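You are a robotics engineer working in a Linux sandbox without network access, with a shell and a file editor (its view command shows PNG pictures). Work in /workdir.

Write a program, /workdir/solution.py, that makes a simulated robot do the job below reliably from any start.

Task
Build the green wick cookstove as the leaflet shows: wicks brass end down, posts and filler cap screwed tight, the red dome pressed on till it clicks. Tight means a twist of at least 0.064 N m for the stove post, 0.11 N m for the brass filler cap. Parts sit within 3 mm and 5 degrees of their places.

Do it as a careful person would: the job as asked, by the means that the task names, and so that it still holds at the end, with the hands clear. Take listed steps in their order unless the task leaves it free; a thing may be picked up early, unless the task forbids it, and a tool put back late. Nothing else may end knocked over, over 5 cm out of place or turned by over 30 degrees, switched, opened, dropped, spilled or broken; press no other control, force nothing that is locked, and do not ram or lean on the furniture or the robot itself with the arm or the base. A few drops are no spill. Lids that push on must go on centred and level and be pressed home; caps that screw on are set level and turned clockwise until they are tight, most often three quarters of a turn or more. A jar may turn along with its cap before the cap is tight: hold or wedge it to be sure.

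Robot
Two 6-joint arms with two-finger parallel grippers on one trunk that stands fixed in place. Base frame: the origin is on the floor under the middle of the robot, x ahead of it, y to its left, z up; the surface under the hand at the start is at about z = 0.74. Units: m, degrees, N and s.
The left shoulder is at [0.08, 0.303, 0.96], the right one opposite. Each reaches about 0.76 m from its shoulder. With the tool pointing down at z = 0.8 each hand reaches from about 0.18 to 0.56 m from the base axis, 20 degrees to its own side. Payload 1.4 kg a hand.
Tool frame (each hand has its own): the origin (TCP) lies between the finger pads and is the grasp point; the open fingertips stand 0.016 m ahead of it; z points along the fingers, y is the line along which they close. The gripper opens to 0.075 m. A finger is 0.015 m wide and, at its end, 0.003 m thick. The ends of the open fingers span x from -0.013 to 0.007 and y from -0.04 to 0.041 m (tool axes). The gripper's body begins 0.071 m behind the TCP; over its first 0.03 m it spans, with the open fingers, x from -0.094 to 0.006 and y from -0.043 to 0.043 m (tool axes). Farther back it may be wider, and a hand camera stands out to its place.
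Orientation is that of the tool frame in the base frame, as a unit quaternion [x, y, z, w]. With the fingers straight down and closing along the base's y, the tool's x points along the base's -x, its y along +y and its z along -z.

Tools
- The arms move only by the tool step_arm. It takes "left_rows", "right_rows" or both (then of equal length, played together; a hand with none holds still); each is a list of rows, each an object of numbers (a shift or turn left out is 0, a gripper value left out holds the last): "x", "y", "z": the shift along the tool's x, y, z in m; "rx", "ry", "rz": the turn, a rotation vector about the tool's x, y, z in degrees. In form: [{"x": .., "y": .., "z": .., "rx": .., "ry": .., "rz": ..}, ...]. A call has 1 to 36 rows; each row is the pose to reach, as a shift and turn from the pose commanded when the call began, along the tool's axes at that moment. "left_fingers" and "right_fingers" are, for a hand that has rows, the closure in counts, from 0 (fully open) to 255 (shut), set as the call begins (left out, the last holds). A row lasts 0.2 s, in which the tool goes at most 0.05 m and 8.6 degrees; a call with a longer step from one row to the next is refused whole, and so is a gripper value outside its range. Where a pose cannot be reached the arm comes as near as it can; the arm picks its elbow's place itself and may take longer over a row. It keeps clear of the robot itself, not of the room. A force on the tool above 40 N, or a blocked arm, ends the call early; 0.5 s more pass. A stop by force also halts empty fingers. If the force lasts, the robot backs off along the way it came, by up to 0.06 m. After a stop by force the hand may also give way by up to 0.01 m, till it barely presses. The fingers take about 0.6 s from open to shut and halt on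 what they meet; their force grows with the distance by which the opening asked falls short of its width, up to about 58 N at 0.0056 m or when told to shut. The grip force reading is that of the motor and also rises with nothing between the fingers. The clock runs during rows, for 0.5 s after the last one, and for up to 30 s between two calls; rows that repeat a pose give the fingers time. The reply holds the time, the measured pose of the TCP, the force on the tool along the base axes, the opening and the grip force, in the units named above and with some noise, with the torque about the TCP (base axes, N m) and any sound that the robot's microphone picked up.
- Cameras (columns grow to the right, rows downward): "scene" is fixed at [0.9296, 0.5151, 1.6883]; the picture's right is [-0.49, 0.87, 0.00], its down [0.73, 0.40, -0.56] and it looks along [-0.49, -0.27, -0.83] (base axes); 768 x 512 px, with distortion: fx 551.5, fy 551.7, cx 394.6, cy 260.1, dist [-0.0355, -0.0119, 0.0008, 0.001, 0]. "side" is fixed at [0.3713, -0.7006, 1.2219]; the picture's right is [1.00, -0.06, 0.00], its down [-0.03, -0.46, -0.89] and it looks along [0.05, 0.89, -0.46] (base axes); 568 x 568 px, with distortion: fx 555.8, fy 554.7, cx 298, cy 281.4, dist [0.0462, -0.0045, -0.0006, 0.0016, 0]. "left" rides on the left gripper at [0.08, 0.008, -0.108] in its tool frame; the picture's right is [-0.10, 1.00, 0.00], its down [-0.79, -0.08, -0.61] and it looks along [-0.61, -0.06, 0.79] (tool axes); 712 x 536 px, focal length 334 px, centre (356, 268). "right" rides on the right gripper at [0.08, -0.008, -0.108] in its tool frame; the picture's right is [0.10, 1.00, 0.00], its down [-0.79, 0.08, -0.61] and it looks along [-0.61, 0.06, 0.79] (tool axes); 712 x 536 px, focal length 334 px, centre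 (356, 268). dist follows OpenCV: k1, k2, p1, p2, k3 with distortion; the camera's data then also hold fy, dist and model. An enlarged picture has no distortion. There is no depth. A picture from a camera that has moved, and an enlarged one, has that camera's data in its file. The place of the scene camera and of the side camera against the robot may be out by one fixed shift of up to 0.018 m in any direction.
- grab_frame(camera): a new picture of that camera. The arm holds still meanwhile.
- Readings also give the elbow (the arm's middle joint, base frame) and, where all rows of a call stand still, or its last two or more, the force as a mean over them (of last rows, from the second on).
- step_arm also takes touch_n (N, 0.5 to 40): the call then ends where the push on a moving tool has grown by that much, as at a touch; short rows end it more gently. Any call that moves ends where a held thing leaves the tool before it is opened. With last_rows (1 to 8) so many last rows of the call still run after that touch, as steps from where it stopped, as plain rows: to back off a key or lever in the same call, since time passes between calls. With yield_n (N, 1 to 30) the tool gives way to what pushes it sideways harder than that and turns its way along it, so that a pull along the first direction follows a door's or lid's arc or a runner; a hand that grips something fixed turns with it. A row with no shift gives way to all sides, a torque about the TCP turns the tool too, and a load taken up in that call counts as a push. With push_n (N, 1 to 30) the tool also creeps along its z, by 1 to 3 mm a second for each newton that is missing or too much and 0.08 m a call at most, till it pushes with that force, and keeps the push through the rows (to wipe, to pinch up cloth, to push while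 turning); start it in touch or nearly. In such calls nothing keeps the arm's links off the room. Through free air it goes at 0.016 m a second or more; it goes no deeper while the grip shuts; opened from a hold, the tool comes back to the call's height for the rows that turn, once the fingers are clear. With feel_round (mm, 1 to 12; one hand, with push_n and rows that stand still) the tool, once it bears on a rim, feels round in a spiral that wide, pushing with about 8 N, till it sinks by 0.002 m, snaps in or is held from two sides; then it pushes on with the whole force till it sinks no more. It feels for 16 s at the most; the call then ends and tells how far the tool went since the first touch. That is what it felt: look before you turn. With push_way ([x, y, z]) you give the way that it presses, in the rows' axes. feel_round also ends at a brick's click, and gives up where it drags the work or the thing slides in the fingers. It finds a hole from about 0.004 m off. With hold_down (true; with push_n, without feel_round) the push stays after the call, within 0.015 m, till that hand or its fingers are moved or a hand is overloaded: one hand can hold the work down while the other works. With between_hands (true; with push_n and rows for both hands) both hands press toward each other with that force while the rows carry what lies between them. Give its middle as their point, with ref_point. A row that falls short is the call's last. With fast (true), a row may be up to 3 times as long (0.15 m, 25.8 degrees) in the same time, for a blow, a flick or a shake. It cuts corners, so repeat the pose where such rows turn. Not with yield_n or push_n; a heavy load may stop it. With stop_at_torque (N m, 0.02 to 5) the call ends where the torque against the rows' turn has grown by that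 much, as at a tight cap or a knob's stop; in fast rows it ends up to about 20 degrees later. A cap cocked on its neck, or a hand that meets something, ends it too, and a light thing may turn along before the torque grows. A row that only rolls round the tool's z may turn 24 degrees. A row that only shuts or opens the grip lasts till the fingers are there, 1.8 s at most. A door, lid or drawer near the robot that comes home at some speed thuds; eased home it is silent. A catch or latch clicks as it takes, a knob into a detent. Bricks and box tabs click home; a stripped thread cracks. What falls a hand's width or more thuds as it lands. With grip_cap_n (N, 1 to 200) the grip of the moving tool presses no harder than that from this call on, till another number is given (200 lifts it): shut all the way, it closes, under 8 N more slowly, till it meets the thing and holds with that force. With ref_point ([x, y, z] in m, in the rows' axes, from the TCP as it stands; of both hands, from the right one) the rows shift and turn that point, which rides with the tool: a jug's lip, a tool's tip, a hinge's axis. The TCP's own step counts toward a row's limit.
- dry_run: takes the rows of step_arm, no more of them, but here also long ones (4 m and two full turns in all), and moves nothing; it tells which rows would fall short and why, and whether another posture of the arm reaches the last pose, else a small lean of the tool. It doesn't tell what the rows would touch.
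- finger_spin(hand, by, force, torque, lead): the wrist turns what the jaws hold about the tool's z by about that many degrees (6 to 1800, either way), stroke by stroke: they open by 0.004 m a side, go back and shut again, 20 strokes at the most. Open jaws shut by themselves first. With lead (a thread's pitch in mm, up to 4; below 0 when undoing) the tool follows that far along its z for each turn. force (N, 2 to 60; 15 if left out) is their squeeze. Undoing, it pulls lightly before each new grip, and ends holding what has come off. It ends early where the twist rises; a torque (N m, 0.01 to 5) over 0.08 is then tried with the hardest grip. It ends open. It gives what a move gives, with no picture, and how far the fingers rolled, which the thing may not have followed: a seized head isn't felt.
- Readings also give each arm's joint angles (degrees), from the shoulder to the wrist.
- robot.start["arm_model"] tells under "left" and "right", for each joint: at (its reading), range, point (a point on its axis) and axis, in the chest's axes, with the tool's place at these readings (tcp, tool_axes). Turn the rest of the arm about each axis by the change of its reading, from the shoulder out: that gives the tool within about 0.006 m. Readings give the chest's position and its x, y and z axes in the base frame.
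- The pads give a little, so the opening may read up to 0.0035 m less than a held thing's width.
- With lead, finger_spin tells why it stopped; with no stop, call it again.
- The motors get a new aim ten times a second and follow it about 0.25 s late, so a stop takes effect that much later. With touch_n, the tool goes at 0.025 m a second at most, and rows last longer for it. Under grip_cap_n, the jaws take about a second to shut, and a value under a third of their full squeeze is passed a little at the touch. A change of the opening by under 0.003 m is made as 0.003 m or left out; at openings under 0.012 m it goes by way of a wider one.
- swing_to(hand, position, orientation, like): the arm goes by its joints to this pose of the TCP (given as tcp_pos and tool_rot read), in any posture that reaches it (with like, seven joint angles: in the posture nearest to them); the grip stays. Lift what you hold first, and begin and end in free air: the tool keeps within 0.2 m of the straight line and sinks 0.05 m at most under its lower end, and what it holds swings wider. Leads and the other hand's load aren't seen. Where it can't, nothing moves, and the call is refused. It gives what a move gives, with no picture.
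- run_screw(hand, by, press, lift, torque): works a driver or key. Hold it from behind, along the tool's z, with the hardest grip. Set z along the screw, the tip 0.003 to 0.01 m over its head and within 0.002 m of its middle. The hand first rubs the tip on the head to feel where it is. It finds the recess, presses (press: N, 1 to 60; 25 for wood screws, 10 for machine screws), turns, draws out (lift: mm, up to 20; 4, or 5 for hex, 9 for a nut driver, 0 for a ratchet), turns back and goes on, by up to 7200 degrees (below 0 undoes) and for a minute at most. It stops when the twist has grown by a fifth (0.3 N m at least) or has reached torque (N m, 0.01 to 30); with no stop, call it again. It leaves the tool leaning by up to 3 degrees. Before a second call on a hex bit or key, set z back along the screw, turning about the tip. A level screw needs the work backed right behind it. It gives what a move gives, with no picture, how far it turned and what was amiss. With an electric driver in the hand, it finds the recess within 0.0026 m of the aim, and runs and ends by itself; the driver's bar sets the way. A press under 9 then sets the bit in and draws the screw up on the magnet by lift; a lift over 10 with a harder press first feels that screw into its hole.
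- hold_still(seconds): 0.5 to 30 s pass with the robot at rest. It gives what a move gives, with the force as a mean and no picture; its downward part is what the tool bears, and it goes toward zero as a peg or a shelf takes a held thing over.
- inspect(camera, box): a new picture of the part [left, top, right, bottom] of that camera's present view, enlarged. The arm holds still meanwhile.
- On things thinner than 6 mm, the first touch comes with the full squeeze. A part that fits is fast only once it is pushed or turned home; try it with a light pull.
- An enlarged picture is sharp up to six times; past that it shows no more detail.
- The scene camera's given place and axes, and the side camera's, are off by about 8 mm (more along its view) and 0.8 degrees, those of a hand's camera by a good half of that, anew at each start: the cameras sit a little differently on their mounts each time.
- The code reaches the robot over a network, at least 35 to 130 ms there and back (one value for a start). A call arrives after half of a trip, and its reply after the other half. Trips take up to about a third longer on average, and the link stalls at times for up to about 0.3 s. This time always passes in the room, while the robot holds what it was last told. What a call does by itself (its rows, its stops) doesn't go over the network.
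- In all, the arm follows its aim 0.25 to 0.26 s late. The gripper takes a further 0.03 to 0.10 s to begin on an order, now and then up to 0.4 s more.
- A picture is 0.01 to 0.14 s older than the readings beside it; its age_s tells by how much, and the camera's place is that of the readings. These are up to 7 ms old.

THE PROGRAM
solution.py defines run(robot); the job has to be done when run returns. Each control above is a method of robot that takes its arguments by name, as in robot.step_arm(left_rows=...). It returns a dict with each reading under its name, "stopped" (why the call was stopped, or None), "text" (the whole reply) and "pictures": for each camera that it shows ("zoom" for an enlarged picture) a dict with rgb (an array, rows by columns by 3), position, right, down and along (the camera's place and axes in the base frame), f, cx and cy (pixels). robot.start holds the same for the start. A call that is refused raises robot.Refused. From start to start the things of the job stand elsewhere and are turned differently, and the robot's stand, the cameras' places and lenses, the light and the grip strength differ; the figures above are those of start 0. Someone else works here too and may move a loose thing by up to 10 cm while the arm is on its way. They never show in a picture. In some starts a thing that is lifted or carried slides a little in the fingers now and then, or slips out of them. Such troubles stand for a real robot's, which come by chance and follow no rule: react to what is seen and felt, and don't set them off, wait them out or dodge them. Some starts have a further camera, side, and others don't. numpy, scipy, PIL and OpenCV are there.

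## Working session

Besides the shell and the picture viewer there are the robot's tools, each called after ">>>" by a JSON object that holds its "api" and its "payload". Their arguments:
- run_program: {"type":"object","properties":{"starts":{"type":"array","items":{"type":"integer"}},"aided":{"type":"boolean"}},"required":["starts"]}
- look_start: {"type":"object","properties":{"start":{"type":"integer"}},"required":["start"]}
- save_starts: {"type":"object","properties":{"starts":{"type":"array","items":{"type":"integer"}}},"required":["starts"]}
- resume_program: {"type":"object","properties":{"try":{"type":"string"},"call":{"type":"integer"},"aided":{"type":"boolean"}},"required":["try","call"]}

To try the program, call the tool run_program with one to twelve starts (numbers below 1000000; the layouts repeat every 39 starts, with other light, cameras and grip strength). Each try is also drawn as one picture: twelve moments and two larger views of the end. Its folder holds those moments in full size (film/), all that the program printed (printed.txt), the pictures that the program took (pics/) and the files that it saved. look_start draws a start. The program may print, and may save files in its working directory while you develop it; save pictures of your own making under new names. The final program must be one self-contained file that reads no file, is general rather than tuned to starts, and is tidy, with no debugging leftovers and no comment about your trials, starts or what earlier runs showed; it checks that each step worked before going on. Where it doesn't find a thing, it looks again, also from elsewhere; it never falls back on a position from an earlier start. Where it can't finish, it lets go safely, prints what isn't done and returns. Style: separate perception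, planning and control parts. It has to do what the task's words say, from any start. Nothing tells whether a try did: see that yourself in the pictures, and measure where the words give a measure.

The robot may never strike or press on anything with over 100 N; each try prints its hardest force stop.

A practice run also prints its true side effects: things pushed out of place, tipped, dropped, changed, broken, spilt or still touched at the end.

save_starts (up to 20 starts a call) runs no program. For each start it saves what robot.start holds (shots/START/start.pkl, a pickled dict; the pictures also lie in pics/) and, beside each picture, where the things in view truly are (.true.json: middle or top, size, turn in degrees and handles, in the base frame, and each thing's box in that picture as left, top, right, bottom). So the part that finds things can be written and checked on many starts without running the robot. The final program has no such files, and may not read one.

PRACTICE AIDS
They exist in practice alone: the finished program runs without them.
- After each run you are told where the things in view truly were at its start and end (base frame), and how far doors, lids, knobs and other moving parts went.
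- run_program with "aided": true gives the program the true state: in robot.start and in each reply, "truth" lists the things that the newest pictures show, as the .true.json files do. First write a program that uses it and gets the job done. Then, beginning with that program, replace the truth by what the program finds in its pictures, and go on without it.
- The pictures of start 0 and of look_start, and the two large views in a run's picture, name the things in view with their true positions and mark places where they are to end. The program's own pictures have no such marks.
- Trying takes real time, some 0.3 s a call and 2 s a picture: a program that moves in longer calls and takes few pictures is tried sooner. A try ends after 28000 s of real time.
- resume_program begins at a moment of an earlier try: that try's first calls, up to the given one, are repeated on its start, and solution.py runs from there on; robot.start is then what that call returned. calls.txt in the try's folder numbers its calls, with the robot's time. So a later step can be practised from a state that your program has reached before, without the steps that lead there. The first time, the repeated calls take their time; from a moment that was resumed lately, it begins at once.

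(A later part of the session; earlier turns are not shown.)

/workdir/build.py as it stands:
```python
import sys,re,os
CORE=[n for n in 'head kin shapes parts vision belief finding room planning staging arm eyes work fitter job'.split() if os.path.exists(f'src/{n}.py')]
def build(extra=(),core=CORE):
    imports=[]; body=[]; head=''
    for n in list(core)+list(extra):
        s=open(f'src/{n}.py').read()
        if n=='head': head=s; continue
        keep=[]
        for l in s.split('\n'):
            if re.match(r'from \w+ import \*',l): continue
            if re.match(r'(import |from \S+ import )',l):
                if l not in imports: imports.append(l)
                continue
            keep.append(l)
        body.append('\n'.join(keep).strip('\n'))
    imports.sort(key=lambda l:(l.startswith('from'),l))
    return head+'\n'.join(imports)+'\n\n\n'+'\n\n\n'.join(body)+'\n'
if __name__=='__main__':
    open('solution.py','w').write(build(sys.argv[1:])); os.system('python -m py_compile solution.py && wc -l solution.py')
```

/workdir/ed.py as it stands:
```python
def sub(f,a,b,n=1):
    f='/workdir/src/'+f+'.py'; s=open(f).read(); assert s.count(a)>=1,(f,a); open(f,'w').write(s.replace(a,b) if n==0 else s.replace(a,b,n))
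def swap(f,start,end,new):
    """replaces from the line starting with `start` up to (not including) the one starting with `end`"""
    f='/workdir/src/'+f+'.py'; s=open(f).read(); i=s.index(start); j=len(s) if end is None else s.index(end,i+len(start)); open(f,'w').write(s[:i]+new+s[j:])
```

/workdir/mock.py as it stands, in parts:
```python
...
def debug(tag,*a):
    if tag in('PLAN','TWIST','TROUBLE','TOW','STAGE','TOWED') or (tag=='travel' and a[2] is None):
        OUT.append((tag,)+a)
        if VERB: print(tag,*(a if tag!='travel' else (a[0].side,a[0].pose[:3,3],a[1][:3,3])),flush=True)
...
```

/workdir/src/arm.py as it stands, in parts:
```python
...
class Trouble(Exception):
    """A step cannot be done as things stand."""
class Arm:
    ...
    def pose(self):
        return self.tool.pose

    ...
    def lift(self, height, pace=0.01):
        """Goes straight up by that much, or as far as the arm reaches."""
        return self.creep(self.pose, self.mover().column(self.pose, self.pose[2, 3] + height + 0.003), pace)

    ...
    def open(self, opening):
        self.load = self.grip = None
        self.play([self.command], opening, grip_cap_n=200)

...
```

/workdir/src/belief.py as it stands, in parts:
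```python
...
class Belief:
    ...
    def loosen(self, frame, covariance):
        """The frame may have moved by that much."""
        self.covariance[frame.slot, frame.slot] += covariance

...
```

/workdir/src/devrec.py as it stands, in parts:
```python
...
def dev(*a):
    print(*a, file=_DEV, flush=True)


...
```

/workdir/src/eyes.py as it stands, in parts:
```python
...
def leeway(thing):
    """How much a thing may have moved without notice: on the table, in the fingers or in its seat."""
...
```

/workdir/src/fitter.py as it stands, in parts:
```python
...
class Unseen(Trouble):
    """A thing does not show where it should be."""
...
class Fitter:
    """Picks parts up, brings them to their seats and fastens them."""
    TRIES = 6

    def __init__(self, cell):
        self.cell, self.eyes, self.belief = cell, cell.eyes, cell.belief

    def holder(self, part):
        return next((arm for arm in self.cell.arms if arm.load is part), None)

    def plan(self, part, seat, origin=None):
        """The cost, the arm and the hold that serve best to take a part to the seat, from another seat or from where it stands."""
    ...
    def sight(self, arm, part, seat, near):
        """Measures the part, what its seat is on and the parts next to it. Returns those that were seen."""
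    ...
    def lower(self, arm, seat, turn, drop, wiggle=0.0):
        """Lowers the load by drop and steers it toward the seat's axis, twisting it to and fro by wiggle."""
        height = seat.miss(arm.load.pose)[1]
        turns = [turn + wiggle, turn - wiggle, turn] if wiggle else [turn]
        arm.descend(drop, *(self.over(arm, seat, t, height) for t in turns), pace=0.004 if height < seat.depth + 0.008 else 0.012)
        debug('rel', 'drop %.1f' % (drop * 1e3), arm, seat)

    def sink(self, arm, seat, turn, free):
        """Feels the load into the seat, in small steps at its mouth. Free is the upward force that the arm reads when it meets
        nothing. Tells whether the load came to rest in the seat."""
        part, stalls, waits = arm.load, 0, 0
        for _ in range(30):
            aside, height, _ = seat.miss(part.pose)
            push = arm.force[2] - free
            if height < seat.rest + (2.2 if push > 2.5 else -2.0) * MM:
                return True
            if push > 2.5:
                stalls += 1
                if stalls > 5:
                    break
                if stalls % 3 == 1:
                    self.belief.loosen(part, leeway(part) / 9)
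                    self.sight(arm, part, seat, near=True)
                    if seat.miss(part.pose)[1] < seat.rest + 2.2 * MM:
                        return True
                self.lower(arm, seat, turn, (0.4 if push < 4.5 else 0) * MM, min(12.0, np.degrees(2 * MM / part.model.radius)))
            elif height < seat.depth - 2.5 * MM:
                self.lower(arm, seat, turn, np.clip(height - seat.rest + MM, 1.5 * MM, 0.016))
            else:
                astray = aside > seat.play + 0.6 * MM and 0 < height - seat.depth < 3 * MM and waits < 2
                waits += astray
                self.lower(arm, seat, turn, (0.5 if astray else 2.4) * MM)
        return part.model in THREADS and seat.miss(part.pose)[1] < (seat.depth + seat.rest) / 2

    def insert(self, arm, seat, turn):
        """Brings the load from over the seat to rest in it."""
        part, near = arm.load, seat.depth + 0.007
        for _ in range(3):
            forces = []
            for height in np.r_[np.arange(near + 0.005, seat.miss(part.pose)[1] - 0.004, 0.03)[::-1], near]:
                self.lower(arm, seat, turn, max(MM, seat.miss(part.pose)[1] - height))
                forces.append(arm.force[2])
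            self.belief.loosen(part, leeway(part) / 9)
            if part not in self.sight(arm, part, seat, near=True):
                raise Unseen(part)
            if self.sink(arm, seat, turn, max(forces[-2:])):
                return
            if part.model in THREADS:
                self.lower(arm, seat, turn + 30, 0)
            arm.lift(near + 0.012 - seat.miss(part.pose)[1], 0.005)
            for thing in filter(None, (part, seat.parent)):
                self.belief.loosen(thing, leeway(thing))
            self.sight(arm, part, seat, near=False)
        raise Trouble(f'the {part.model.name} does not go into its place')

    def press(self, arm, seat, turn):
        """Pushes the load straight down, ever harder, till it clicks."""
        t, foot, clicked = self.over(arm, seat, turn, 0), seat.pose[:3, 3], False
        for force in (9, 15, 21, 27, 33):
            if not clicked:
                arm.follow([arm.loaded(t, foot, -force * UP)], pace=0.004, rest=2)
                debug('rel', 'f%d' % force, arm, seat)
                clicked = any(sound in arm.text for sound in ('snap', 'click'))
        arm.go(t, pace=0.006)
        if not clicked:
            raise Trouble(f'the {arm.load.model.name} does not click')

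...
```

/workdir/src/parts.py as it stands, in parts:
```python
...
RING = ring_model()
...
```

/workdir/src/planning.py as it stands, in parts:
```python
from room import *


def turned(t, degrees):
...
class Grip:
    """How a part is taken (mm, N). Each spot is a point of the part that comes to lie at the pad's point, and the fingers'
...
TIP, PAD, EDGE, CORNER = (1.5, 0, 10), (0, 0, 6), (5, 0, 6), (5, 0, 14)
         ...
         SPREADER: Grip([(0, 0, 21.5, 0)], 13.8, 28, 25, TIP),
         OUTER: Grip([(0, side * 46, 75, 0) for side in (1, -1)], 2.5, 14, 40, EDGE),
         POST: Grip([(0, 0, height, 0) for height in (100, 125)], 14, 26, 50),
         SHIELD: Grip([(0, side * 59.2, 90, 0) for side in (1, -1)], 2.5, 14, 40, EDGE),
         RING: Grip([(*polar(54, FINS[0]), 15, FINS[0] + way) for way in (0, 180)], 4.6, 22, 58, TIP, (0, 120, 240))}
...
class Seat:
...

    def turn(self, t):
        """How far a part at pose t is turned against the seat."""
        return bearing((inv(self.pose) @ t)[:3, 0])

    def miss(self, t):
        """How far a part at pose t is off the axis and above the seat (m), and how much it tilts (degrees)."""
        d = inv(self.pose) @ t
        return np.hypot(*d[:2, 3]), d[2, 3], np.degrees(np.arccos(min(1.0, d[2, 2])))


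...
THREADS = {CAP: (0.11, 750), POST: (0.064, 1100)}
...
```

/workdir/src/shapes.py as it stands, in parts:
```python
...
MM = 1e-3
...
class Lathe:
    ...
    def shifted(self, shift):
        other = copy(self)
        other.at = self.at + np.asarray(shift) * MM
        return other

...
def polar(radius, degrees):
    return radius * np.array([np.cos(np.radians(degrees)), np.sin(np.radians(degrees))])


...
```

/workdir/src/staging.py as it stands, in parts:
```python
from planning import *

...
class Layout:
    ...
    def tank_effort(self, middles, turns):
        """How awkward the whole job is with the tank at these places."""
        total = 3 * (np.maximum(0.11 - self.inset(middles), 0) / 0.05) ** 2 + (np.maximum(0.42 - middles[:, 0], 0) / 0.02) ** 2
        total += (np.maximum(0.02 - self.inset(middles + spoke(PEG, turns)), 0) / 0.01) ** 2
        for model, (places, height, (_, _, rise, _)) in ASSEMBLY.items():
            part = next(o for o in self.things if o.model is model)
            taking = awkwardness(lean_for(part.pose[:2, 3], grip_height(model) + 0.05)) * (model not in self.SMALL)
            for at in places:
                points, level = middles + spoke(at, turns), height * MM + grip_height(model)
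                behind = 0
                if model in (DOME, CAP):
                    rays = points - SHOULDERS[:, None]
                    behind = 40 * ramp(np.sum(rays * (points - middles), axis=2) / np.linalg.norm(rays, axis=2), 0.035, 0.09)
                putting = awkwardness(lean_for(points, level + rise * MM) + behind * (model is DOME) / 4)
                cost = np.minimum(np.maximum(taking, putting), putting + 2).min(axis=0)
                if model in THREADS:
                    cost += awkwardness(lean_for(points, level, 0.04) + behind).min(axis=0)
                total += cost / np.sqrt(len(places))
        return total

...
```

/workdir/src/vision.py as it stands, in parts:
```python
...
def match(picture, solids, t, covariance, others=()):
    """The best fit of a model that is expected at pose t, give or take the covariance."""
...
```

```bash
cd /workdir && for r in 1 2; do echo == $r; cat runs/028_start$r/printed.txt | head -20; sed -n '/CHECKPOINT arranged/,$p' runs/028_start$r/dev.txt | grep -v " obs \| drop " | cut -c1-330; done
```

```text
== 1
CHECKPOINT arranged 74
[74 56 257] PLAN post right 0.36 24 4
[83 57 281] at grip w25.9 F [-2.   0.1  0.2] T [ 0.   -0.03  0.  ] [ 0.36 -0.05 -0.12 -0.13 -0.04  0.07]  
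[84 57 284] gripped w12.6 F [-0.7  1.  -0.6] T [0.02 0.   0.02] [ 1.17 -0.67 -0.03 -0.04 -0.24  0.03]  
[86 57 290] held [-1.5   4.66 -0.19  2.16  0.88 -0.04]
--- offset post (2.5, 0)
[97 58 326] before miss [ 3.7   1.2  15.07 -0.29 -0.17] F [-1.3 -1.5 -0.1] w12.6  
felt for 8.200000000000017 cmd-read [0. 0. 0. 0. 0. 0.]
[98 58 344] after miss [ 0.53  0.85  3.09 -1.82 -0.87] F [2.5 1.2 1.9] w12.6 stopped in row 3 (right hand): it sank and bears again, or i ['the right tool went since the first touch: [-0.0061, -0.0027, -0.0087]', 'stopped in row 3 (right hand): it sank and bears again, or is held from two sides; the commanded pose is now the mea
[99 58 346] still miss [ 0.53  0.85  3.09 -1.82 -0.87] F [1.6 1.1 1.2] w12.6  
[101 59 349] seen miss [-0.51  0.29  2.92  0.07 -0.12] F [1.6 1.1 1.2] w12.6  
[101 59 349] truth [('green stove tank', [0.429, -0.021, 0.792], -101.0, 0), ('stove post', [0.365, -0.216, 0.826], -106.0, 0), ('stove post', [0.352, -0.259, 0.826], -106.0, 0)]
[103 59 356] lifted miss [-1.28  0.44 43.05  0.14 -0.18] F [-2.3 -1.5 -1.5] w11.9  
--- offset post (0, 2.5)
[108 59 364] before miss [ 0.    1.76 12.36 -0.16 -0.22] F [ 0.3  0.6 -0.2] w11.9  
felt for 7.900000000000006 cmd-read [0. 0. 0. 0. 0. 0.]
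[109 59 379] after miss [ 3.67  1.06  3.44 -2.28 -1.11] F [ 0.5 -0.5  1.2] w11.9 stopped in row 3 (right hand): it sank and bears again, or i ['the right tool went since the first touch: [-0.0009, -0.0022, -0.0088]', 'stopped in row 3 (right hand): it sank and bears again, or is held from two sides; the commanded pose is now the
[110 59 382] still miss [ 3.41  0.97  3.35 -2.19 -1.06] F [-0.2  0.   0.7] w11.9  
[112 60 386] seen miss [-0.48  0.2   2.91  0.13 -0.07] F [-0.2  0.   0.7] w11.9  
[112 60 386] truth [('green stove tank', [0.428, -0.022, 0.792], -102.0, 0), ('stove post', [0.365, -0.216, 0.826], -106.0, 0), ('stove post', [0.352, -0.259, 0.826], -106.0, 0)]
[114 60 394] lifted miss [-0.37 -0.46 41.14 -0.1   0.09] F [-2.1 -0.6 -1.5] w11.5  
--- offset post (-2, -2)
[119 60 403] before miss [-1.63 -2.21 12.36 -0.14 -0.15] F [-1.9 -1.3 -2.2] w11.5  
felt for 15.299999999999983 cmd-read [0. 0. 0. 0. 0. 0.]
[120 60 433] after miss [ 0.65 -0.61  2.4   1.05  0.58] F [1.7 0.5 3.2] w11.5 stopped in row 3 (right hand): it sank and bears again, or i ['the right tool went since the first touch: [0.0038, 0.004, -0.0092]', 'stopped in row 3 (right hand): it sank and bears again, or is held from two sides; the commanded pose is now the measu
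[121 60 436] still miss [ 0.65 -0.61  2.4   1.05  0.58] F [1.5 0.6 3. ] w11.5  
[123 61 439] seen miss [-0.46  0.29  2.88  0.14 -0.18] F [1.5 0.6 3. ] w11.5  
[123 61 439] truth [('green stove tank', [0.429, -0.022, 0.792], -101.0, 0), ('stove post', [0.365, -0.216, 0.826], -106.0, 0), ('stove post', [0.352, -0.259, 0.826], -106.0, 0)]
[125 61 446] lifted miss [ 0.55 -0.57 40.44 -0.4  -0.15] F [-1.7 -0.6 -0.8] w11.2  
--- offset post (3.5, -1)
[130 62 455] before miss [ 2.81 -0.42 16.39  0.25 -0.1 ] F [-2.7 -2.2 -1.2] w11.2  
felt for 13.099999999999994 cmd-read [0. 0. 0. 0. 0. 0.]
[131 62 483] after miss [ 0.53  1.07  2.43 -1.2  -0.2 ] F [1.2 1.6 3.8] w11.2 stopped in row 3 (right hand): it sank and bears again, or i ['the right tool went since the first touch: [-0.0048, 0.001, -0.0086]', 'stopped in row 3 (right hand): it sank and bears again, or is held from two sides; the commanded pose is now the meas
[132 62 486] still miss [ 0.53  1.07  2.43 -1.2  -0.2 ] F [1.4 0.4 3.2] w11.2  
[134 62 489] seen miss [-0.49  0.26  2.77  0.05 -0.12] F [1.4 0.4 3.2] w11.2  
[134 62 489] truth [('green stove tank', [0.428, -0.023, 0.792], -102.0, 0), ('stove post', [0.365, -0.216, 0.826], -106.0, 0), ('stove post', [0.352, -0.259, 0.826], -106.0, 0)]
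[136 62 498] lifted miss [-0.52  0.64 41.52 -0.07  0.  ] F [-2.8 -1.2 -1.8] w10.8  
[156 64 534] SEATED post True [ 0.04 -0.42  0.1 ]
[156 65 535] PLAN filler cap left 0.84 20 0
[165 65 551] at grip w36.7 F [-1.1  1.6 -0.1] T [-0.01 -0.02 -0.03] [-0.47  0.22 -1.23  0.25  0.15  0.13]  
[166 65 554] gripped w26.6 F [ 0.6  0.9 -0.3] T [-0.01  0.01  0.  ] [-0.47  0.77 -1.05  0.06  0.16  0.18]  
[168 65 558] held [ 0.28 -0.69  1.7  -0.54 -0.23 -0.14]
--- offset filler cap (2.5, 0)
[174 73 596] before miss [ 1.44 -0.06 13.2   0.35 -0.31] F [ 0.5 -0.1 -0.3] w26.6  
felt for 17.30000000000001 cmd-read [-6.48 -8.94  0.77 -1.93  0.74  0.44]
[175 73 637] after miss [ 0.28 10.01 10.49  0.04  2.17] F [-2.7  0.7  5.3] w26.6  ['the left tool went since the first touch: [-0.0021, 0.0093, -0.0001]']
[176 73 640] still miss [ 0.37 10.11 10.49  0.04  2.17] F [-1.8  0.   5.5] w26.6  
[177 76 650] seen miss [ 0.59  8.95 11.42  0.52  2.9 ] F [-1.8  0.   5.5] w26.6  
[177 76 650] truth [('green stove tank', [0.428, -0.023, 0.792], -102.0, 0)]
[179 76 657] lifted miss [-2.56 11.2  34.46  1.   -1.13] F [ 0.1  0.6 -0.5] w26.6  
--- offset filler cap (-2, 2)
[183 80 673] before miss [-1.88  2.66 13.86  0.17  0.07] F [0.6 0.1 0.7] w26.6  
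felt for 17.400000000000034 cmd-read [ -7.89 -19.93  -2.03  -1.04  -0.49   0.32]
[184 80 713] after miss [-2.1  12.95 10.55  0.73  2.95] F [-2.2  0.3  6. ] w26.6  ['the left tool went since the first touch: [-0.0007, 0.0087, -0.0003]']
[185 80 716] still miss [-1.77 13.28 10.46  0.65  2.88] F [-2.5 -0.7  4.6] w26.6  
[186 84 728] seen miss [-0.99 11.96 11.37  0.38  2.81] F [-2.5 -0.7  4.6] w26.6  
[186 84 728] truth [('green stove tank', [0.428, -0.023, 0.792], -102.0, 0)]
[188 84 736] lifted miss [-1.46 12.93 34.69  0.2  -1.66] F [ 0.4  0.9 -1.6] w26.6  
[205 95 790] SEATED filler cap True [0.18 0.77 1.6 ]
[205 96 791] PLAN heat shield left 0.68 28 -20
[215 96 808] at grip w13.7 F [-0.9  0.6 -0.6] T [-0.01  0.   -0.02] [ 0.31 -0.53 -1.02 -0.12 -0.31  0.01]  
[216 96 811] gripped w2.2 F [-2.1  0.7  0. ] T [-0.03 -0.09  0.02] [ 2.06 -0.64  0.05 -0.09 -0.21  0.11]  
[218 97 815] WIDE heat shield 0.63
[218 97 815] held [ 6.16 -3.16 -0.64 -0.13  0.19 -6.35]
--- offset heat shield (2.5, 0)
[232 98 859] before miss [ 3.5  -0.2  10.75 -0.09  0.27] F [ 0.3  0.  -1.8] w2.2  
felt for 17.600000000000023 cmd-read [ -5.34  -0.38 -11.52   1.78  -0.15  -0.95]
[233 98 899] after miss [10.84 -6.57  3.68 -1.98  1.27] F [-0.9  1.   7.9] w2.2  ['the left tool went since the first touch: [0.0053, -0.0017, -0.0008]']
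[234 98 903] still miss [10.85 -6.67  3.58 -1.98  1.27] F [-0.5  1.   5.2] w2.2  
[236 99 906] seen miss [13.38 -0.59  6.66 -1.98 -1.02] F [-0.5  1.   5.2] w2.2  
[236 99 906] truth [('green stove tank', [0.428, -0.023, 0.792], -102.0, 0), ('green heat shield', [0.439, -0.025, 0.89], 40.0, 3)]
[237 99 911] lifted miss [ 5.91  1.74 29.07 -0.79 -1.76] F [-0.9  1.2 -2. ] w2.2  
--- offset heat shield (0, 2.5)
[242 100 919] before miss [-2.32  1.74  8.11  1.03  0.32] F [ 1.4 -1.1 -1.8] w2.2  
felt for 18.0 cmd-read [ -9.41   1.37 -15.18   0.92  -0.45   2.97]
[243 100 964] after miss [ 3.27 -1.63 -1.65 -0.05  1.49] F [-3.6  0.6  0.8] w1.8  ['the left tool went since the first touch: [0.002, -0.002, 0.0001]']
[244 100 967] still miss [ 3.27 -1.63 -1.65 -0.05  1.49] F [-4.1  1.   1.5] w1.8  
[246 100 971] seen miss [ 1.57 -0.57 -0.11  0.49  0.2 ] F [-4.1  1.   1.5] w1.8  
[246 100 971] truth [('green stove tank', [0.428, -0.023, 0.792], -102.0, 0), ('green heat shield', [0.429, -0.024, 0.883], 43.0, 0)]
[247 100 976] lifted miss [ 0.93  1.38 29.99  0.84 -0.28] F [-1.1 -0.4 -3.9] w2.2  
--- offset heat shield (-2.5, 0)
[252 101 985] before miss [-2.55  0.98  7.48  0.56  0.1 ] F [ 2.5 -1.4 -1.2] w2.2  
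felt for 17.400000000000034 cmd-read [ -4.17  -4.14 -13.85   1.46  -0.61   1.52]
[253 101 1026] after miss [ 2.3  -2.09 -1.25  0.04  0.46] F [-4.4  2.7  2.2] w1.8  ['the left tool went since the first touch: [0.0026, -0.0035, -0.0042]']
[254 101 1029] still miss [ 2.42 -2.22 -1.24 -0.03  0.53] F [-3.6  3.4  2.9] w1.8  
[256 102 1032] seen miss [ 1.28 -0.89  0.53  0.44 -0.52] F [-3.6  3.4  2.9] w1.8  
[256 102 1032] truth [('green stove tank', [0.428, -0.023, 0.792], -102.0, 0), ('green heat shield', [0.429, -0.025, 0.883], 42.0, 1)]
[257 102 1038] lifted miss [ 4.67 -2.34 31.86 -0.16 -0.59] F [ 0.1  1.1 -2.5] w1.8  
--- offset heat shield (0, -2.5)
[262 102 1046] before miss [-0.14 -1.66  8.75  0.31 -0.09] F [ 1.5 -2.3 -2.3] w1.8  
felt for 17.399999999999977 cmd-read [-7.33 -1.95 -7.91  1.49  2.61 -0.94]
[263 102 1082] after miss [ 2.8  -3.5   2.58 -2.03  1.81] F [0.2 0.3 1. ] w1.8  ['the left tool went since the first touch: [-0.0023, 0.0047, -0.0031]']
[264 102 1084] still miss [ 2.8  -3.5   2.48 -2.03  1.81] F [ 0.6 -0.2  1.9] w1.8  
[266 103 1088] seen miss [ 6.43 -3.77  4.2  -3.26  2.49] F [ 0.6 -0.2  1.9] w1.8  
[266 103 1088] truth [('green stove tank', [0.428, -0.023, 0.792], -102.0, 0), ('green heat shield', [0.431, -0.025, 0.887], 40.0, 4)]
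[267 103 1093] lifted miss [ 0.16  3.27 25.66 -1.7   0.84] F [ 0.7 -0.5 -2.3] w1.8  
[288 105 1130] SEATED heat shield True [ 1.54 -0.28  0.31]
== 2
CHECKPOINT arranged 103
[103 55 306] PLAN post left 2.69 44 -60
[111 56 326] at grip w25.6 F [-0.7 -1.2  1.4] T [ 0.01 -0.01 -0.04] [ 0.36  0.45  1.57 -0.25 -0.04  0.17]  
[112 56 329] gripped w12.9 F [-1.1  2.3  0.7] T [ 0.09  0.04 -0.01] [-0.5   0.4   0.86 -0.13 -0.03  0.09]  
[114 56 335] held [ 0.07  0.14 -0.7   0.05 -0.58 -0.12]
--- offset post (2.5, 0)
[123 57 361] before miss [ 1.79  0.87 10.98  0.03  0.12] F [ 1.7 -1.2 -0.4] w12.9  
felt for 6.399999999999977 cmd-read [0. 0. 0. 0. 0. 0.]
[124 57 374] after miss [ 6.14 -1.83  2.36 -3.38  0.65] F [0.7 0.3 1.1] w12.9 stopped in row 3 (left hand): it sank and bears again, or is ['the left tool went since the first touch: [-0.0054, 0.0019, -0.0087]', 'stopped in row 3 (left hand): it sank and bears again, or is held from two sides; the commanded pose is now the measu
[125 57 376] still miss [ 6.14 -1.83  2.36 -3.38  0.65] F [ 0.1 -0.8 -0.3] w12.9  
[127 59 381] seen miss [0.78 0.82 1.07 0.13 0.15] F [ 0.1 -0.8 -0.3] w12.9  
[127 59 381] truth [('green stove tank', [0.487, 0.049, 0.792], -81.0, 0), ('stove post', [0.415, -0.101, 0.826], -90.0, 0), ('stove post', [0.414, -0.146, 0.826], -90.0, 0)]
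[129 59 392] lifted miss [-2.29  1.29 35.72  0.75 -0.35] F [ 0.7 -0.2 -2.4] w12.7  
--- offset post (0, 2.5)
[134 59 403] before miss [ 3.1   0.07 17.7  -0.54  0.6 ] F [-1.7  1.  -1.7] w12.7  
felt for 4.5 cmd-read [0. 0. 0. 0. 0. 0.]
[135 59 411] after miss [ 5.13 -1.07  2.67 -2.61  1.58] F [0.8 0.5 0.6] w12.9 stopped in row 3 (left hand): it sank and bears again, or is ['the left tool went since the first touch: [-0.0021, 0.0025, -0.0087]', 'stopped in row 3 (left hand): it sank and bears again, or is held from two sides; the commanded pose is now the measu
[136 59 414] still miss [ 5.13 -1.07  2.57 -2.61  1.58] F [ 0.  -0.1  0.8] w12.9  
[138 61 418] seen miss [0.77 0.88 0.82 0.15 0.06] F [ 0.  -0.1  0.8] w12.9  
[138 61 418] truth [('green stove tank', [0.483, 0.05, 0.792], -80.0, 0), ('stove post', [0.415, -0.101, 0.826], -90.0, 0), ('stove post', [0.414, -0.146, 0.826], -90.0, 0)]
[140 61 427] lifted miss [-2.14  1.19 36.47  0.57 -0.27] F [-0.6 -0.4 -2. ] w12.7  
--- offset post (-2, -2)
[145 62 436] before miss [-0.91 -2.11 16.22 -0.17  0.16] F [ 1.  -1.5  0. ] w12.7  
felt for 17.599999999999994 cmd-read [-4.47 -0.82 -9.85 -1.03  2.68  0.72]
[146 62 474] after miss [12.73 -8.53 10.35 -3.07  2.52] F [-1.6  0.2  3.1] w12.7  ['the left tool went since the first touch: [0.0061, 0.0007, -0.0001]']
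[147 62 477] still miss [12.8  -8.31 10.24 -3.1   2.46] F [-0.5 -0.9  4.6] w12.7  
[149 63 481] seen miss [-1.99 -3.03  9.17  4.18 -0.24] F [-0.5 -0.9  4.6] w12.7  
[149 63 481] truth [('green stove tank', [0.482, 0.051, 0.792], -79.0, 0), ('stove post', [0.415, -0.101, 0.826], -90.0, 0), ('stove post', [0.414, -0.146, 0.826], -90.0, 0)]
[151 63 489] lifted miss [-13.87   7.6   23.09   4.39  -2.01] F [ 0.3  0.7 -2.1] w12.7  
--- offset post (3.5, -1)
[155 64 498] before miss [-0.06  2.48 15.03  0.83 -0.54] F [ 2.2 -1.2 -0.6] w12.7  
felt for 18.100000000000023 cmd-read [-36.64   6.96   3.49   0.97   2.77  -0.39]
[156 64 540] after miss [-0.26 -8.74  1.17 -5.14  1.75] F [ 8.  -0.4  3.6] w12.9  ['the left tool went since the first touch: [-0.0115, -0.0028, 0.0]']
[157 64 544] still miss [-0.36 -8.64  0.97 -5.14  1.75] F [6.7 0.7 2.8] w12.9  
[159 65 548] seen miss [ 0.88  0.98  0.55 -0.09 -0.02] F [6.7 0.7 2.8] w12.9  
[159 65 548] truth [('green stove tank', [0.471, 0.046, 0.792], -78.0, 0), ('stove post', [0.415, -0.101, 0.826], -90.0, 0), ('stove post', [0.414, -0.146, 0.826], -90.0, 0)]
[161 65 557] lifted miss [-27.01   1.64  17.55   5.61  -2.04] F [ 0.2 -0.3 -1.5] w12.7  
[164 66 564] WIDE tank 0.38
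TROUBLE the tank has moved
```

```bash
cd /workdir
cat > mouth.py <<'EOF'
import sys,re,glob
for run in sys.argv[1:]:
    for f in sorted(glob.glob(f'runs/{run}*/dev.txt')):
        print('==',f); line=''
        for l in open(f):
            m=re.match(r'\[(\d+) \d+ \d+\] (.*)',l)
            if not m: continue
            n,r=m.groups()
            if r.startswith('PLAN'): line=n+' '+r[5:]+': '
            elif r.startswith('drop'):
                v=[float(x) for x in re.findall(r'-?\d+\.?\d*',r.split('w')[0])]
                if v[3]<32: line+=' (%.1f,%.1f,%.1f|%.0f)'%(v[1],v[2],v[3],v[8])
            elif r.startswith('SEATED') or r.startswith('TROUBLE'):
                if 'wick' not in line: print(line,r)
                line=''
EOF
python mouth.py 027 024_start1 028_start1 | cut -c1-900
```

```text
== runs/027_start0/dev.txt
31 red dome right 0.65 16 50:  (-0.1,1.3,11.7|1) (-0.1,0.6,6.9|0) (-0.3,0.3,4.0|1) (-0.4,-0.6,2.3|0) (-0.1,0.1,0.1|0) (-0.1,0.1,-2.2|8) SEATED red dome True [ 0.45 -0.72  0.36]
58 filler cap left 0.38 16 -40:  (0.2,0.1,12.7|1) (-0.9,-0.5,6.5|1) (0.5,-0.8,3.0|1) (0.1,-0.4,0.9|0) (0.6,-0.3,-0.4|7) SEATED filler cap True [0.52 0.02 0.53]
100 post left 0.87 32 -65:  (0.2,0.5,25.2|-0) (-0.2,0.4,19.2|-1) (-0.2,0.1,18.0|-1) (-0.9,-0.1,15.4|0) (-0.4,-0.5,10.8|0) (-0.1,-0.2,9.5|-1) (-0.1,-0.8,7.3|-1) (-0.2,-0.6,2.6|4) SEATED post True [ 0.31 -0.28  0.08]
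134 post right 0.25 24 24:  (0.3,-1.0,21.8|-0) (0.8,0.2,19.6|0) (0.3,0.1,16.0|0) (-0.0,0.4,13.3|0) (0.5,-0.5,10.6|1) (0.0,0.1,9.0|-2) (0.4,0.1,2.3|0) (0.2,0.6,1.8|3) SEATED post True [ 0.49 -1.19  0.08]
167 post right 0.04 16 34:  (0.4,0.4,25.1|-0) (0.2,-1.4,18.5|-1) (0.8,-0.9,16.8|-1) (0.0,0.1,12.2|-1) (1.3,0.9,11.2|-0) (-0.4,0.0,8.2|-1) (-0.0,0.3,2.4|2) (-0.1,-0.0,2.1|4) SEATED post True [ 0.94 -1.39  2.04]
197 heat shield left 0.29 24 20:  (0.2,-0.5,19.5|-2) (1.3,-0.2,12.9|-2) (0.7,0.5,10.5|-2) (-0.3,0.4,7.6|-2) (-0.3,0.4,5.2|-1) (-0.2,0.2,3.6|-1) (-0.6,0.2,1.0|-2) (0.2,-0.5,0.5|-1) (0.3,-1.2,-0.6|-0) (1.2,-1.0,-1.3|4) SEATED heat shield True [ 1.28 -0.44  0.17]
232 pot ring right 0.49 20 1:  (-2.4,-1.5,23.1|-2) (-0.6,-1.1,20.8|-1) (-0.6,-1.1,17.8|-1) (0.2,-0.8,15.7|-2) (0.1,0.1,13.9|-3) (-0.3,0.0,9.9|-2) (0.8,-0.5,0.0|-2) (0.9,0.5,-0.9|-2) (0.9,0.8,-1.0|2) SEATED pot ring True [ 1.35 -0.73  0.13]
== runs/027_start21/dev.txt
30 flame spreader left 0.31 24 -20:  (-0.2,-0.1,12.0|1) (-0.3,-0.6,6.5|-1) (-1.5,-0.4,2.3|-1) (-0.6,-0.9,0.8|0) (0.9,0.3,0.1|1) (1.0,0.4,-0.4|7) SEATED flame spreader True [0.36 0.19 0.89]
79 post right 0.73 28 16:  (-0.2,-2.4,20.5|0) (0.3,0.5,21.9|-2) (0.8,1.1,20.7|-0) (-0.9,-0.5,15.1|-1) (-0.5,0.1,14.7|-1) (-0.4,-0.5,12.3|0) (-0.4,-0.6,11.4|6) (1.7,1.1,9.1|-0) (0.6,0.1,3.0|5) SEATED post True [0.31 0.51 0.1 ]
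116 post left 0.08 20 -28:  (-0.8,0.8,23.6|-0) (0.4,0.6,20.7|0) (-1.0,0.3,16.4|-1) (-0.4,-0.1,13.9|-1) (0.4,0.9,11.6|-0) (-0.0,0.0,9.5|-1) (-0.2,0.0,7.2|-1) (0.4,0.4,3.6|-1) (-0.1,-0.5,2.2|3) SEATED post True [ 0.44 -0.31  0.07]
149 post left 2.13 40 -34:  (-1.5,2.8,25.0|-0) (0.2,1.1,22.2|-0) (-0.6,1.0,21.0|-1) (-0.5,0.7,16.7|-0) (0.9,-0.3,16.7|-1) (-0.3,0.1,13.1|-1) (0.1,-0.1,10.1|-0) (-0.0,-0.3,8.3|-0) (-0.2,0.5,2.9|2) (-0.2,0.4,2.7|5) SEATED post True [ 0.36 -0.13  0.01]
184 post right 0.6 28 26:  (-0.8,-1.6,23.0|-1) (0.5,-0.0,18.1|0) (1.0,0.4,17.5|-2) (0.3,-0.4,14.6|-0) (-0.3,-0.1,11.1|1) (1.1,2.0,10.6|-1) (1.5,1.9,10.5|6) (3.4,1.5,11.6|2) (2.5,2.0,11.2|3) (2.5,2.4,11.0|9) (2.5,2.8,11.1|4) (2.5,2.3,10.9|3) (1.1,2.9,11.0|4) (1.1,2.1,11.3|5) (-1.8,1.5,10.8|3) (-6.5,-4.9,15.6|-0) (-2.3,-0.4,13.3|-1) (-1.1,0.1,14.6|-1) (-0.5,-0.4,11.7|-3) (0.1,0.0,10.4|-1) (0.8,0.1,6.5|-0) (0.3,0.8,2.7|4) SEATED post True [ 0.35 -0.04  0.04]
245 heat shield left 3.44 48 20:  (-1.8,0.2,11.2|-1) (-0.8,0.3,7.2|-1) (-0.6,0.0,5.2|-1) (-0.5,0.6,1.5|-2) (2.8,0.6,1.3|-0) (1.3,-0.4,0.7|-2) (1.2,-0.6,0.7|2) (1.0,-0.9,-0.2|1) (1.9,-0.9,-0.8|3) SEATED heat shield True [0.67 0.13 0.47]
280 heat shield left 1.34 36 -10:  TROUBLE the fingers missed the heat shield
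293 heat shield left 1.33 36 -10:  TROUBLE the fingers missed the heat shield
307 heat shield left 1.46 36 -20:  TROUBLE the fingers missed the heat shield
324 heat shield left 1.6 36 -20:  (1.4,0.1,21.3|-2) (0.0,0.4,13.0|-3) (1.5,1.1,9.3|-3) (1.0,-0.6,8.8|-2) (-0.2,-0.1,5.2|-1) (-0.5,-0.7,4.3|1) (1.2,-1.1,3.9|4) (2.0,0.4,4.5|1) (5.4,-1.6,4.5|6) (5.3,-1.8,4.7|2) (4.2,-2.7,4.6|0) (4.4,-1.3,4.3|3) (2.6,-1.4,4.8|2) (2.1,-2.4,4.9|0) (2.3,-1.9,4.6|4) (-8.4,3.4,10.5|-2) (-3.6,1.4,8.7|-2) (-1.6,-0.5,8.7|-2) (-0.9,0.1,7.1|-2) (0.3,-0.5,5.6|-1) (1.4,-0.6,4.3|1) (1.6,0.3,4.7|2) (1.6,0.1,4.8|1) (2.2,-0.9,4.1|2) (3.0,-1.3,4.2|-1) (3.3,-0.9,3.8|6) (2.0,0.3,4.8|4) (1.6,-0.5,5.0|0) (2.5,-1.1,4.6|5) (-5.5,1.3,12.4|-2) (-2.4,0.7,9.8|-2) (-0.8,0.7,7.4|-2) (-0.3,0.4,6.5|-2) (1.1,-0.9,4.0|0) (2.8,-2.3,3.9|2) (2.1,-0.6,4.6|2) (1.9,-0.6,4.5|-2) (2.1,-0.5,4.3|3) (1.6,-2.0,4.3|2) (2.1,-1.2,4.3|-0) (2.9,-1.5,4.1|3) (2.5,-1.1,4.3|0) (2.5,-0.8,4.0|3) TROUBLE the heat shield does not go into its place
 (0.9,0.6,18.8|-3) (-0.0,0.2,12.7|-1) (0.8,0.8,9.8|-2) (0.5,-0.4,6.7|-2) (0.6,1.5,5.0|-1) (2.0,-0.7,4.4|1) (3.5,-0.7,4.2|3) (3.3,-0.1,4.5|2) (2.8,-0.9,4.7|2) (2.8,-0.8,4.7|-1) (3.1,-1.1,4.1|3) (1.9,-0.9,4.7|3) (1.8,-0.9,4.8|2) (-6.8,2.5,14.4|-0) (-2.0,0.1,12.6|-1) (-1.2,-0.1,10.2|-1) (-0.8,-0.8,7.8|-1) (-0.2,-0.2,4.8|-2) (2.7,-0.2,4.3|0) (2.4,-2.0,4.0|2) (5.0,-1.3,3.5|3) (3.0,-1.6,4.8|3) (2.5,-1.7,4.9|2) (3.4,-1.6,4.5|2) (2.9,-2.5,4.7|4) (1.2,-0.6,5.0|1) (1.5,-0.5,4.7|5) (1.4,-1.1,4.7|5) (-8.7,6.0,10.2|-2) (-1.2,2.8,8.6|-2) (0.3,1.5,8.4|-2) (-0.3,0.4,6.5|-2) (0.3,-0.0,4.1|-2) (0.7,0.4,1.9|-1) (0.6,1.0,-0.3|-2) (0.8,-0.3,-1.2|1) SEATED heat shield True [ 1.4  -1.63  0.27]
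507 red dome right 0.49 20 20:  (0.6,0.3,12.1|0) (-0.4,-0.6,6.1|0) (-0.6,-0.8,3.2|-0) (-0.2,0.1,1.0|-0) (0.3,-0.8,-0.5|5) SEATED red dome True [0.91 0.03 0.33]
 TROUBLE the pot ring is not where it should be
558 pot ring right 4.03 48 15:  (0.1,-0.0,11.9|-2) (-0.3,-0.1,5.4|-3) (-0.4,-0.1,4.2|-3) (2.1,0.3,3.2|-4) (0.9,-0.1,-0.2|-0) (0.7,0.5,-0.5|3) SEATED pot ring True [0.79 0.09 0.34]
588 pot ring right 4.78 44 -30:  (-1.3,-5.3,20.7|-1) (-0.4,-1.9,19.2|-4) (-0.5,-0.8,15.3|-4) (0.5,0.1,13.0|-2) (-0.5,-0.0,10.7|-3) (0.6,1.1,0.7|-2) (-0.4,2.0,0.3|-4) (-0.6,1.6,0.5|-4) (-0.0,0.8,-0.2|-1) (0.4,1.4,0.5|2) SEATED pot ring True [ 1.01 -0.02  0.04]
== runs/024_start1/dev.txt
28 post right 0.98 [(32, 4), (32, 31)]:  (-0.6,0.5,24.3|-0) (1.1,1.6,19.0|-1) (-2.0,-1.5,12.2|0) (0.3,0.2,14.2|-2) (-0.1,-0.8,9.6|-0) (-0.4,-0.1,7.1|-2) (0.3,0.6,3.4|1) (0.7,0.3,2.9|3) SEATED post True [ 0.26 -0.3   0.12]
 SEATED post True [ 0.23 -0.34  0.09]
135 post right 0.26 [(24, 4), (24, 40)]:  (-1.2,-2.9,21.8|-1) (-0.1,-1.5,18.1|0) (0.4,0.4,15.2|1) (-0.4,1.1,13.2|-1) (0.3,-0.0,13.1|-1) (1.1,-0.1,11.0|0) (1.5,1.7,11.5|-2) (-0.9,0.1,6.0|-0) (-0.6,0.0,2.7|2) (-0.3,0.3,2.4|3) SEATED post True [ 0.61 -0.03  0.13]
168 post right 0.03 [(16, 14), (16, 31)]:  (0.6,1.1,26.2|-1) (0.4,-1.0,17.1|-1) (-0.9,-0.6,14.7|0) (-0.5,-0.0,12.3|-0) (1.4,-0.5,9.3|-1) (0.5,-0.1,7.5|-1) (0.1,0.7,2.2|4) SEATED post True [ 0.38 -0.1   0.11]
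== runs/028_start1/dev.txt
29 filler cap left 0.39 16 -60:  (-0.4,0.7,11.5|1) (-0.7,0.9,7.1|1) (-1.2,0.7,4.4|0) (-0.9,-0.6,1.9|-0) (-0.5,0.2,-0.4|0) (-0.2,-0.2,-2.7|4) SEATED filler cap True [ 0.23 -1.02  0.17]
74 post right 0.36 24 4:  (-2.4,-2.0,27.2|-1) (0.0,-1.9,18.2|-1) (1.2,1.2,15.1|-0) (1.0,1.3,2.8|-5) (-4.2,-0.2,22.2|-1) (-1.0,-0.4,20.1|0) (-0.0,-0.7,12.4|-0) (1.1,2.5,2.8|-2) (-3.5,-0.3,22.2|-0) (-0.6,-0.6,20.7|-0) (0.4,-0.2,12.4|-2) (1.7,1.6,2.7|-2) (-4.8,-1.3,25.4|-1) (-1.8,-0.3,16.5|-1) (-0.7,0.6,16.4|-1) (0.7,2.6,2.4|-1) (-2.7,-1.6,22.2|-0) (-1.4,-0.3,18.5|-1) (-1.2,0.5,15.6|-0) (-0.2,0.0,12.0|-1) (0.6,0.5,10.9|-1) (-0.5,-0.7,7.1|-1) (0.4,0.6,5.6|0) (0.3,0.4,1.7|6) SEATED post True [ 0.04 -0.42  0.1 ]
156 filler cap left 0.84 20 0:  (-0.6,1.6,25.7|1) (-0.5,0.7,19.4|1) (-1.1,-0.1,13.2|-0) (-0.7,7.5,11.7|8) (1.2,4.3,27.5|1) (1.1,2.6,19.5|1) (0.1,0.7,13.9|1) (-1.3,10.8,11.6|10) (0.1,5.7,27.0|1) (-0.6,1.5,18.0|-1) (0.0,1.2,15.1|0) (0.7,-0.6,13.2|0) (0.8,-0.5,13.0|0) (0.0,0.2,12.0|0) (0.5,-0.0,10.8|1) (0.6,-0.2,9.7|1) (0.8,0.3,6.4|-0) (0.9,0.4,3.0|3) (1.0,0.6,2.7|4) SEATED filler cap True [0.18 0.77 1.6 ]
205 heat shield left 0.68 28 -20:  (0.4,1.1,19.2|-1) (0.0,0.9,13.4|-1) (1.0,-0.2,10.8|-2) (-1.0,1.2,16.3|-1) (0.5,-0.1,14.1|-2) (-2.3,-0.8,8.1|-2) (1.8,3.6,20.4|-2) (1.1,2.1,12.4|-2) (-0.1,1.0,7.5|-1) (1.2,2.4,20.5|-2) (0.4,1.4,11.5|-1) (-0.1,0.8,8.8|-2) (-0.8,1.4,18.6|-1) (0.4,-0.4,16.5|-2) (-0.6,-0.3,12.9|-2) (-1.5,0.8,10.0|-2) (-0.2,-0.7,6.9|-3) (0.2,-0.6,6.3|-2) (0.0,0.1,3.9|-2) (1.2,-0.0,0.8|-3) (1.0,-0.7,-0.1|3) SEATED heat shield True [ 1.54 -0.28  0.31]
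```

```bash
cd /workdir && python - <<'EOF'
from ed import *
sub('planning','''SHIELD: Grip([(0, side * 59.2, 90, 0) for side in (1, -1)], 2.5, 14, 40, EDGE)''','''SHIELD: Grip([(0, side * 59.2, 90, 0) for side in (1, -1)], 2.5, 14, 58, EDGE)''')
sub('planning','''OUTER: Grip([(0, side * 46, 75, 0) for side in (1, -1)], 2.5, 14, 40, EDGE)''','''OUTER: Grip([(0, side * 46, 75, 0) for side in (1, -1)], 2.5, 14, 58, EDGE)''')
sub('planning','''    def turn(self, t):
''','''    def shifted(self, by):
        """The same seat that far aside (mm)."""
        other = copy(self)
        other.local = self.local @ pose(np.r_[by, 0] * MM)
        return other

    def turn(self, t):
''')
sub('planning','from room import *\n','from room import *\nfrom copy import copy\n')
sub('fitter','''    TRIES = 6
''','''    TRIES = 5
    AIMS = [(0, 0)] * 2 + [polar(0.8, way) for way in (0, 120, 240)] + [polar(1.4, way) for way in (60, 180, 300)]
''')
sub('fitter','''                if stalls > 5:
                    break
''','''                if stalls > (5 if height < seat.depth - 2.5 * MM else 2):
                    break
''')
swap('fitter','    def insert(self','    def press(','''    def insert(self, arm, seat, turn):
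        """Brings the load from over the seat to rest in it. If it is caught at the mouth, comes down anew, a little aside."""
        part, near = arm.load, seat.depth + 0.007
        for aim in map(seat.shifted, self.AIMS):
            forces = []
            for height in np.r_[np.arange(near + 0.014, seat.miss(part.pose)[1] - 0.004, 0.03)[::-1], near + 0.005, near]:
                self.lower(arm, aim, turn, max(MM, seat.miss(part.pose)[1] - height))
                forces.append(arm.force[2])
            self.belief.loosen(part, leeway(part) / 9)
            if part not in self.sight(arm, part, seat, near=True):
                raise Unseen(part)
            if self.sink(arm, aim, turn, max(forces[-2:])):
                return
            debug('HOP', part.model.name)
            if part.model in THREADS:
                self.lower(arm, seat, turn + 30, 0)
            arm.lift(near + 0.025 - seat.miss(part.pose)[1], 0.005)
            for thing in filter(None, (part, seat.parent)):
                self.belief.loosen(thing, leeway(thing))
            self.sight(arm, part, seat, near=False)
        raise Trouble(f'the {part.model.name} does not go into its place')

''')
sub('staging','''                cost = np.minimum(np.maximum(taking, putting), putting + 2).min(axis=0)
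''','''                cost = np.minimum(np.maximum(taking, putting), putting + (5 if model is RING else 2)).min(axis=0)
                if model is RING:
                    cost += cost ** 2 / 3
''')
EOF
cat mock.py; cat mockall.sh
```

```text
# offline kinematic mock: python mock.py START... (perfect perception; prints plans, troubles, collisions)
import sys,os,time,pickle,importlib.util,numpy as np
from build import build
src=build(); S=type(sys)('sol'); sys.modules['sol']=S
OUT=[]; VERB='-v' in sys.argv
def debug(tag,*a):
    if tag in('PLAN','TWIST','TROUBLE','TOW','STAGE','TOWED') or (tag=='travel' and a[2] is None):
        OUT.append((tag,)+a)
        if VERB: print(tag,*(a if tag!='travel' else (a[0].side,a[0].pose[:3,3],a[1][:3,3])),flush=True)
S.debug=debug; S.U=np.r_[[1e3]*3,[57.3]*3]
open('/tmp/mock_%d.py'%os.getpid(),'w').write(src)
exec(compile(src,'/tmp/mock_%d.py'%os.getpid(),'exec'),S.__dict__)
from sol import *
np.set_printoptions(precision=3,suppress=True,linewidth=200)
M={m.name:m for m in vars(S).values() if isinstance(m,Model)}
L=pickle.load(open('/workdir/v/layouts.pkl','rb'))
class Robot:
    def __init__(s):
        s.K={k:Kinematics(k) for k in('left','right')}; s.cmd={'left':pose([.3,.34,1.03],tool_axes(0,0)),'right':pose([.274,-.0075,.98],tool_axes(0,0))}
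        s.w={k:.075 for k in s.K}; s.now=dict(s.cmd); s.fz=0; s.tz=0; s.job=None; s.seat=None; s.turned={}; s.rows=s.calls=s.pics=0; s.worst=[]
        s.start=s.reply(); s.start['pictures']={k:s.pic(k) for k in s.K}
    def pic(s,k,box=None):
        t=s.now[k]@s.K[k].camera_mount(); f,cx,cy=334,356,268
        if box is not None: z=712/(box[2]-box[0]); f,cx,cy=f*z,(cx-box[0])*z,(cy-box[1])*z
        return dict(rgb=np.zeros((536,712,3),np.uint8),f=f,cx=cx,cy=cy,position=t[:3,3],right=t[:3,0],down=t[:3,1],along=t[:3,2])
    def reply(s,text='',stopped=None):
        r=dict(text=text,stopped=stopped)
        for k,K in s.K.items():
            q=K.inverse(s.now[k])[0]
            r.update({k+'_tcp_pos':s.now[k][:3,3],k+'_joint angles':[-K.sign*q[0],q[1],0,q[2],q[3],90+K.sign*q[4],K.sign*q[5]],k+'_grip_width':s.w[k],k+'_wrist_force':[0,0,s.fz],k+'_ft_torque':[0,0,s.tz]})
        return r
    def grab_frame(s,camera): s.pics+=1; return dict(pictures={camera:s.pic(camera)})
    def inspect(s,camera,box): s.pics+=1; return dict(pictures={'zoom':s.pic(camera,box)})
    def step_arm(s,**o):
        k='left' if 'left_rows' in o else 'right'; K=s.K[k]; cell=s.job.cell; A=next(a for a in cell.arms if a.side==k); s.calls+=1; s.rows+=len(o[k+'_rows'])+2.5
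        if k+'_fingers' in o: s.w[k]=A.grip.thickness if o[k+'_fingers']==255 else .075*(1-o[k+'_fingers']/255)
        c0=last=s.cmd[k]; text=''; stopped=None; s.fz=s.tz=0
        gripped=[] if A.grip is None else [min([t for t in cell.eyes.things if A.grip in [GRIPS.get(t.model)]+HITCHES.get(t.model,[])],key=lambda t:np.linalg.norm(outline(t)-s.now[k][:3,3],axis=1).min())]
        room=cell.room(gripped); B=cell.partner(A); bb=arm_balls(B.kin,s.now[B.side],s.w[B.side])[::3]
        assert 1<=len(o[k+'_rows'])<=36
        for w in o[k+'_rows']:
            t=nudge(c0,np.r_[[w['x'],w['y'],w['z']],np.radians([w['rx'],w['ry'],w['rz']])]); d=offset(last,t)
            assert np.linalg.norm(d[:3])<.05*(3 if o.get('fast') else 1) and np.degrees(np.linalg.norm(d[3:]))<8.6*(3 if o.get('fast') else 1),d
            q,sl=K.inverse(t)
            if sl<0 or np.any(q<K.LOW-2) or np.any(q>K.HIGH+2): text='out of reach'; OUT.append(('REACH',k,sl,q)); break
            last=t; ab=arm_balls(K,t,s.w[k]); c=room.clearance(ab)
            if c<-0.001: OUT.append(('HIT',k,round(c*1e3,1),t[:3,3]))
            c=(np.linalg.norm(ab[::3,None,:3]-bb[:,:3],axis=2)-ab[::3,3:]-bb[:,3]).min()
            if c<0.01: OUT.append(('ARMS',k,round(c*1e3,1)))
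        s.cmd[k]=s.now[k]=last
        if A.load is not None and s.seat is not None:
            aside,h,_=s.seat.miss(last@A.load.local)
            if aside<.004 and h<s.seat.rest: s.fz=(s.seat.rest-h)*1000; s.now[k]=raised(last,s.seat.rest-h); text='snap' if s.fz>4.2 else ''
        if A.load is None and A.grip is not None and gripped[0].model in THREADS:
            p=gripped[0]; s.turned[p]=s.turned.get(p,0)-np.degrees(rotvec(last[:3,:3]@c0[:3,:3].T)[2])
            if s.turned[p]>THREADS[p.model][1]: s.tz=.3; p.local[2,3]=p.seat.local[2,3]
        return s.reply(text,stopped)
def survey(cell):
    l=L[cell.robot.n]; cell.tank=cell.eyes.add(TANK,l['tank'].copy(),STANDING)
    for m in cell.LOOSE: cell.enrol(m,l[m.name].copy())
    cell.surveyed=True
    for a in cell.arms[::-1]: cell.park(a)
def observe(eyes,views,thing,widely=False):
    n=max(len(visible_edges(v.picture,thing.model.solids,inv(v.camera)@thing.pose,eyes.screens(v,thing.model,thing.pose,[thing]))) for v in views)
    return Fit(thing.pose,score=.8*(n>=15),count=n)
def hunt(cell,model,spots,apart=(),**o):
    for arm in sorted(cell.arms,key=lambda arm:(arm.load is not None,np.linalg.norm(spots[0]-arm.kin.base))):
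        if cell.face(arm,spots[0],0.38,lean=20): break
    return standing(next(t for t in apart if t.model is model).pose)
place=Fitter.place
def placing(f,arm,seat):
    f.cell.robot.seat=seat
    try: return place(f,arm,seat)
    finally: f.cell.robot.seat=None
Arm.loaded=lambda a,t,p,f:raised(t,f[2]/1e4)
Cell.survey=survey; Eyes.observe=observe; Cell.hunt=hunt; Fitter.place=placing
def start(i):
    r=Robot(); r.n=i; r.job=j=Job(r); OUT.clear(); return j
def report(i,j,t0):
    r=j.cell.robot; t=j.cell.tank.pose; s=[]
    plans={}
    for o in OUT:
        if o[0]=='PLAN': plans[o[1]]=max(plans.get(o[1],0),o[4]) if o[1]=='wick' else (plans[o[1]]+'/' if o[1] in plans else '')+o[2][0].upper()+str(o[4])
    print('%2d'%i,'done',len(j.done),'tank %.0f %.0f %.0f in %.0f'%(t[0,3]*1e3,t[1,3]*1e3,bearing(t[:3,0]),j.layout.inset(t[None,:2,3])[0]*1e3),
      'tow',''.join(o[1][0]+str(o[4]) for o in OUT if o[0]=='TOW'),'stage',''.join(o[1].split()[-1][0] for o in OUT if o[0]=='STAGE'),
      'lean',' '.join('%s%s'%(k.split()[0][0] if 'sleeve' in k else k.split()[-1][:2],v) for k,v in plans.items()),
      'twist',' '.join('%d/%d'%(o[3],o[5]) for o in OUT if o[0]=='TWIST'),'calls %d pics %d %.0fs cpu %.0f'%(r.calls,r.pics,r.rows*.2,time.time()-t0),flush=True)
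    bad=[o for o in OUT if o[0] in('TROUBLE','HIT','ARMS','REACH')]; seen={}
    for o in bad: seen.setdefault((o[0],str(o[1])),[]).append(o)
    for k,v in seen.items(): print('     ',len(v),'x',*min(v,key=lambda o:o[2] if len(o)>2 else 0),flush=True)
if __name__=='__main__':
    for i in [int(a) for a in sys.argv[1:] if a[0]!='-']:
        t0=time.time(); j=start(i)
        if '-a' in sys.argv: j.assemble=lambda:0
        j.run(); report(i,j,t0)
export OMP_NUM_THREADS=1 OPENBLAS_NUM_THREADS=1
echo "$@" | tr ' ' '\n' | xargs -P2 -I{} sh -c 'python mock.py {} > /tmp/mk_{}.txt 2>&1'
for i in "$@"; do sed 's/Not done.*//' /tmp/mk_$i.txt | tail -8; done
```

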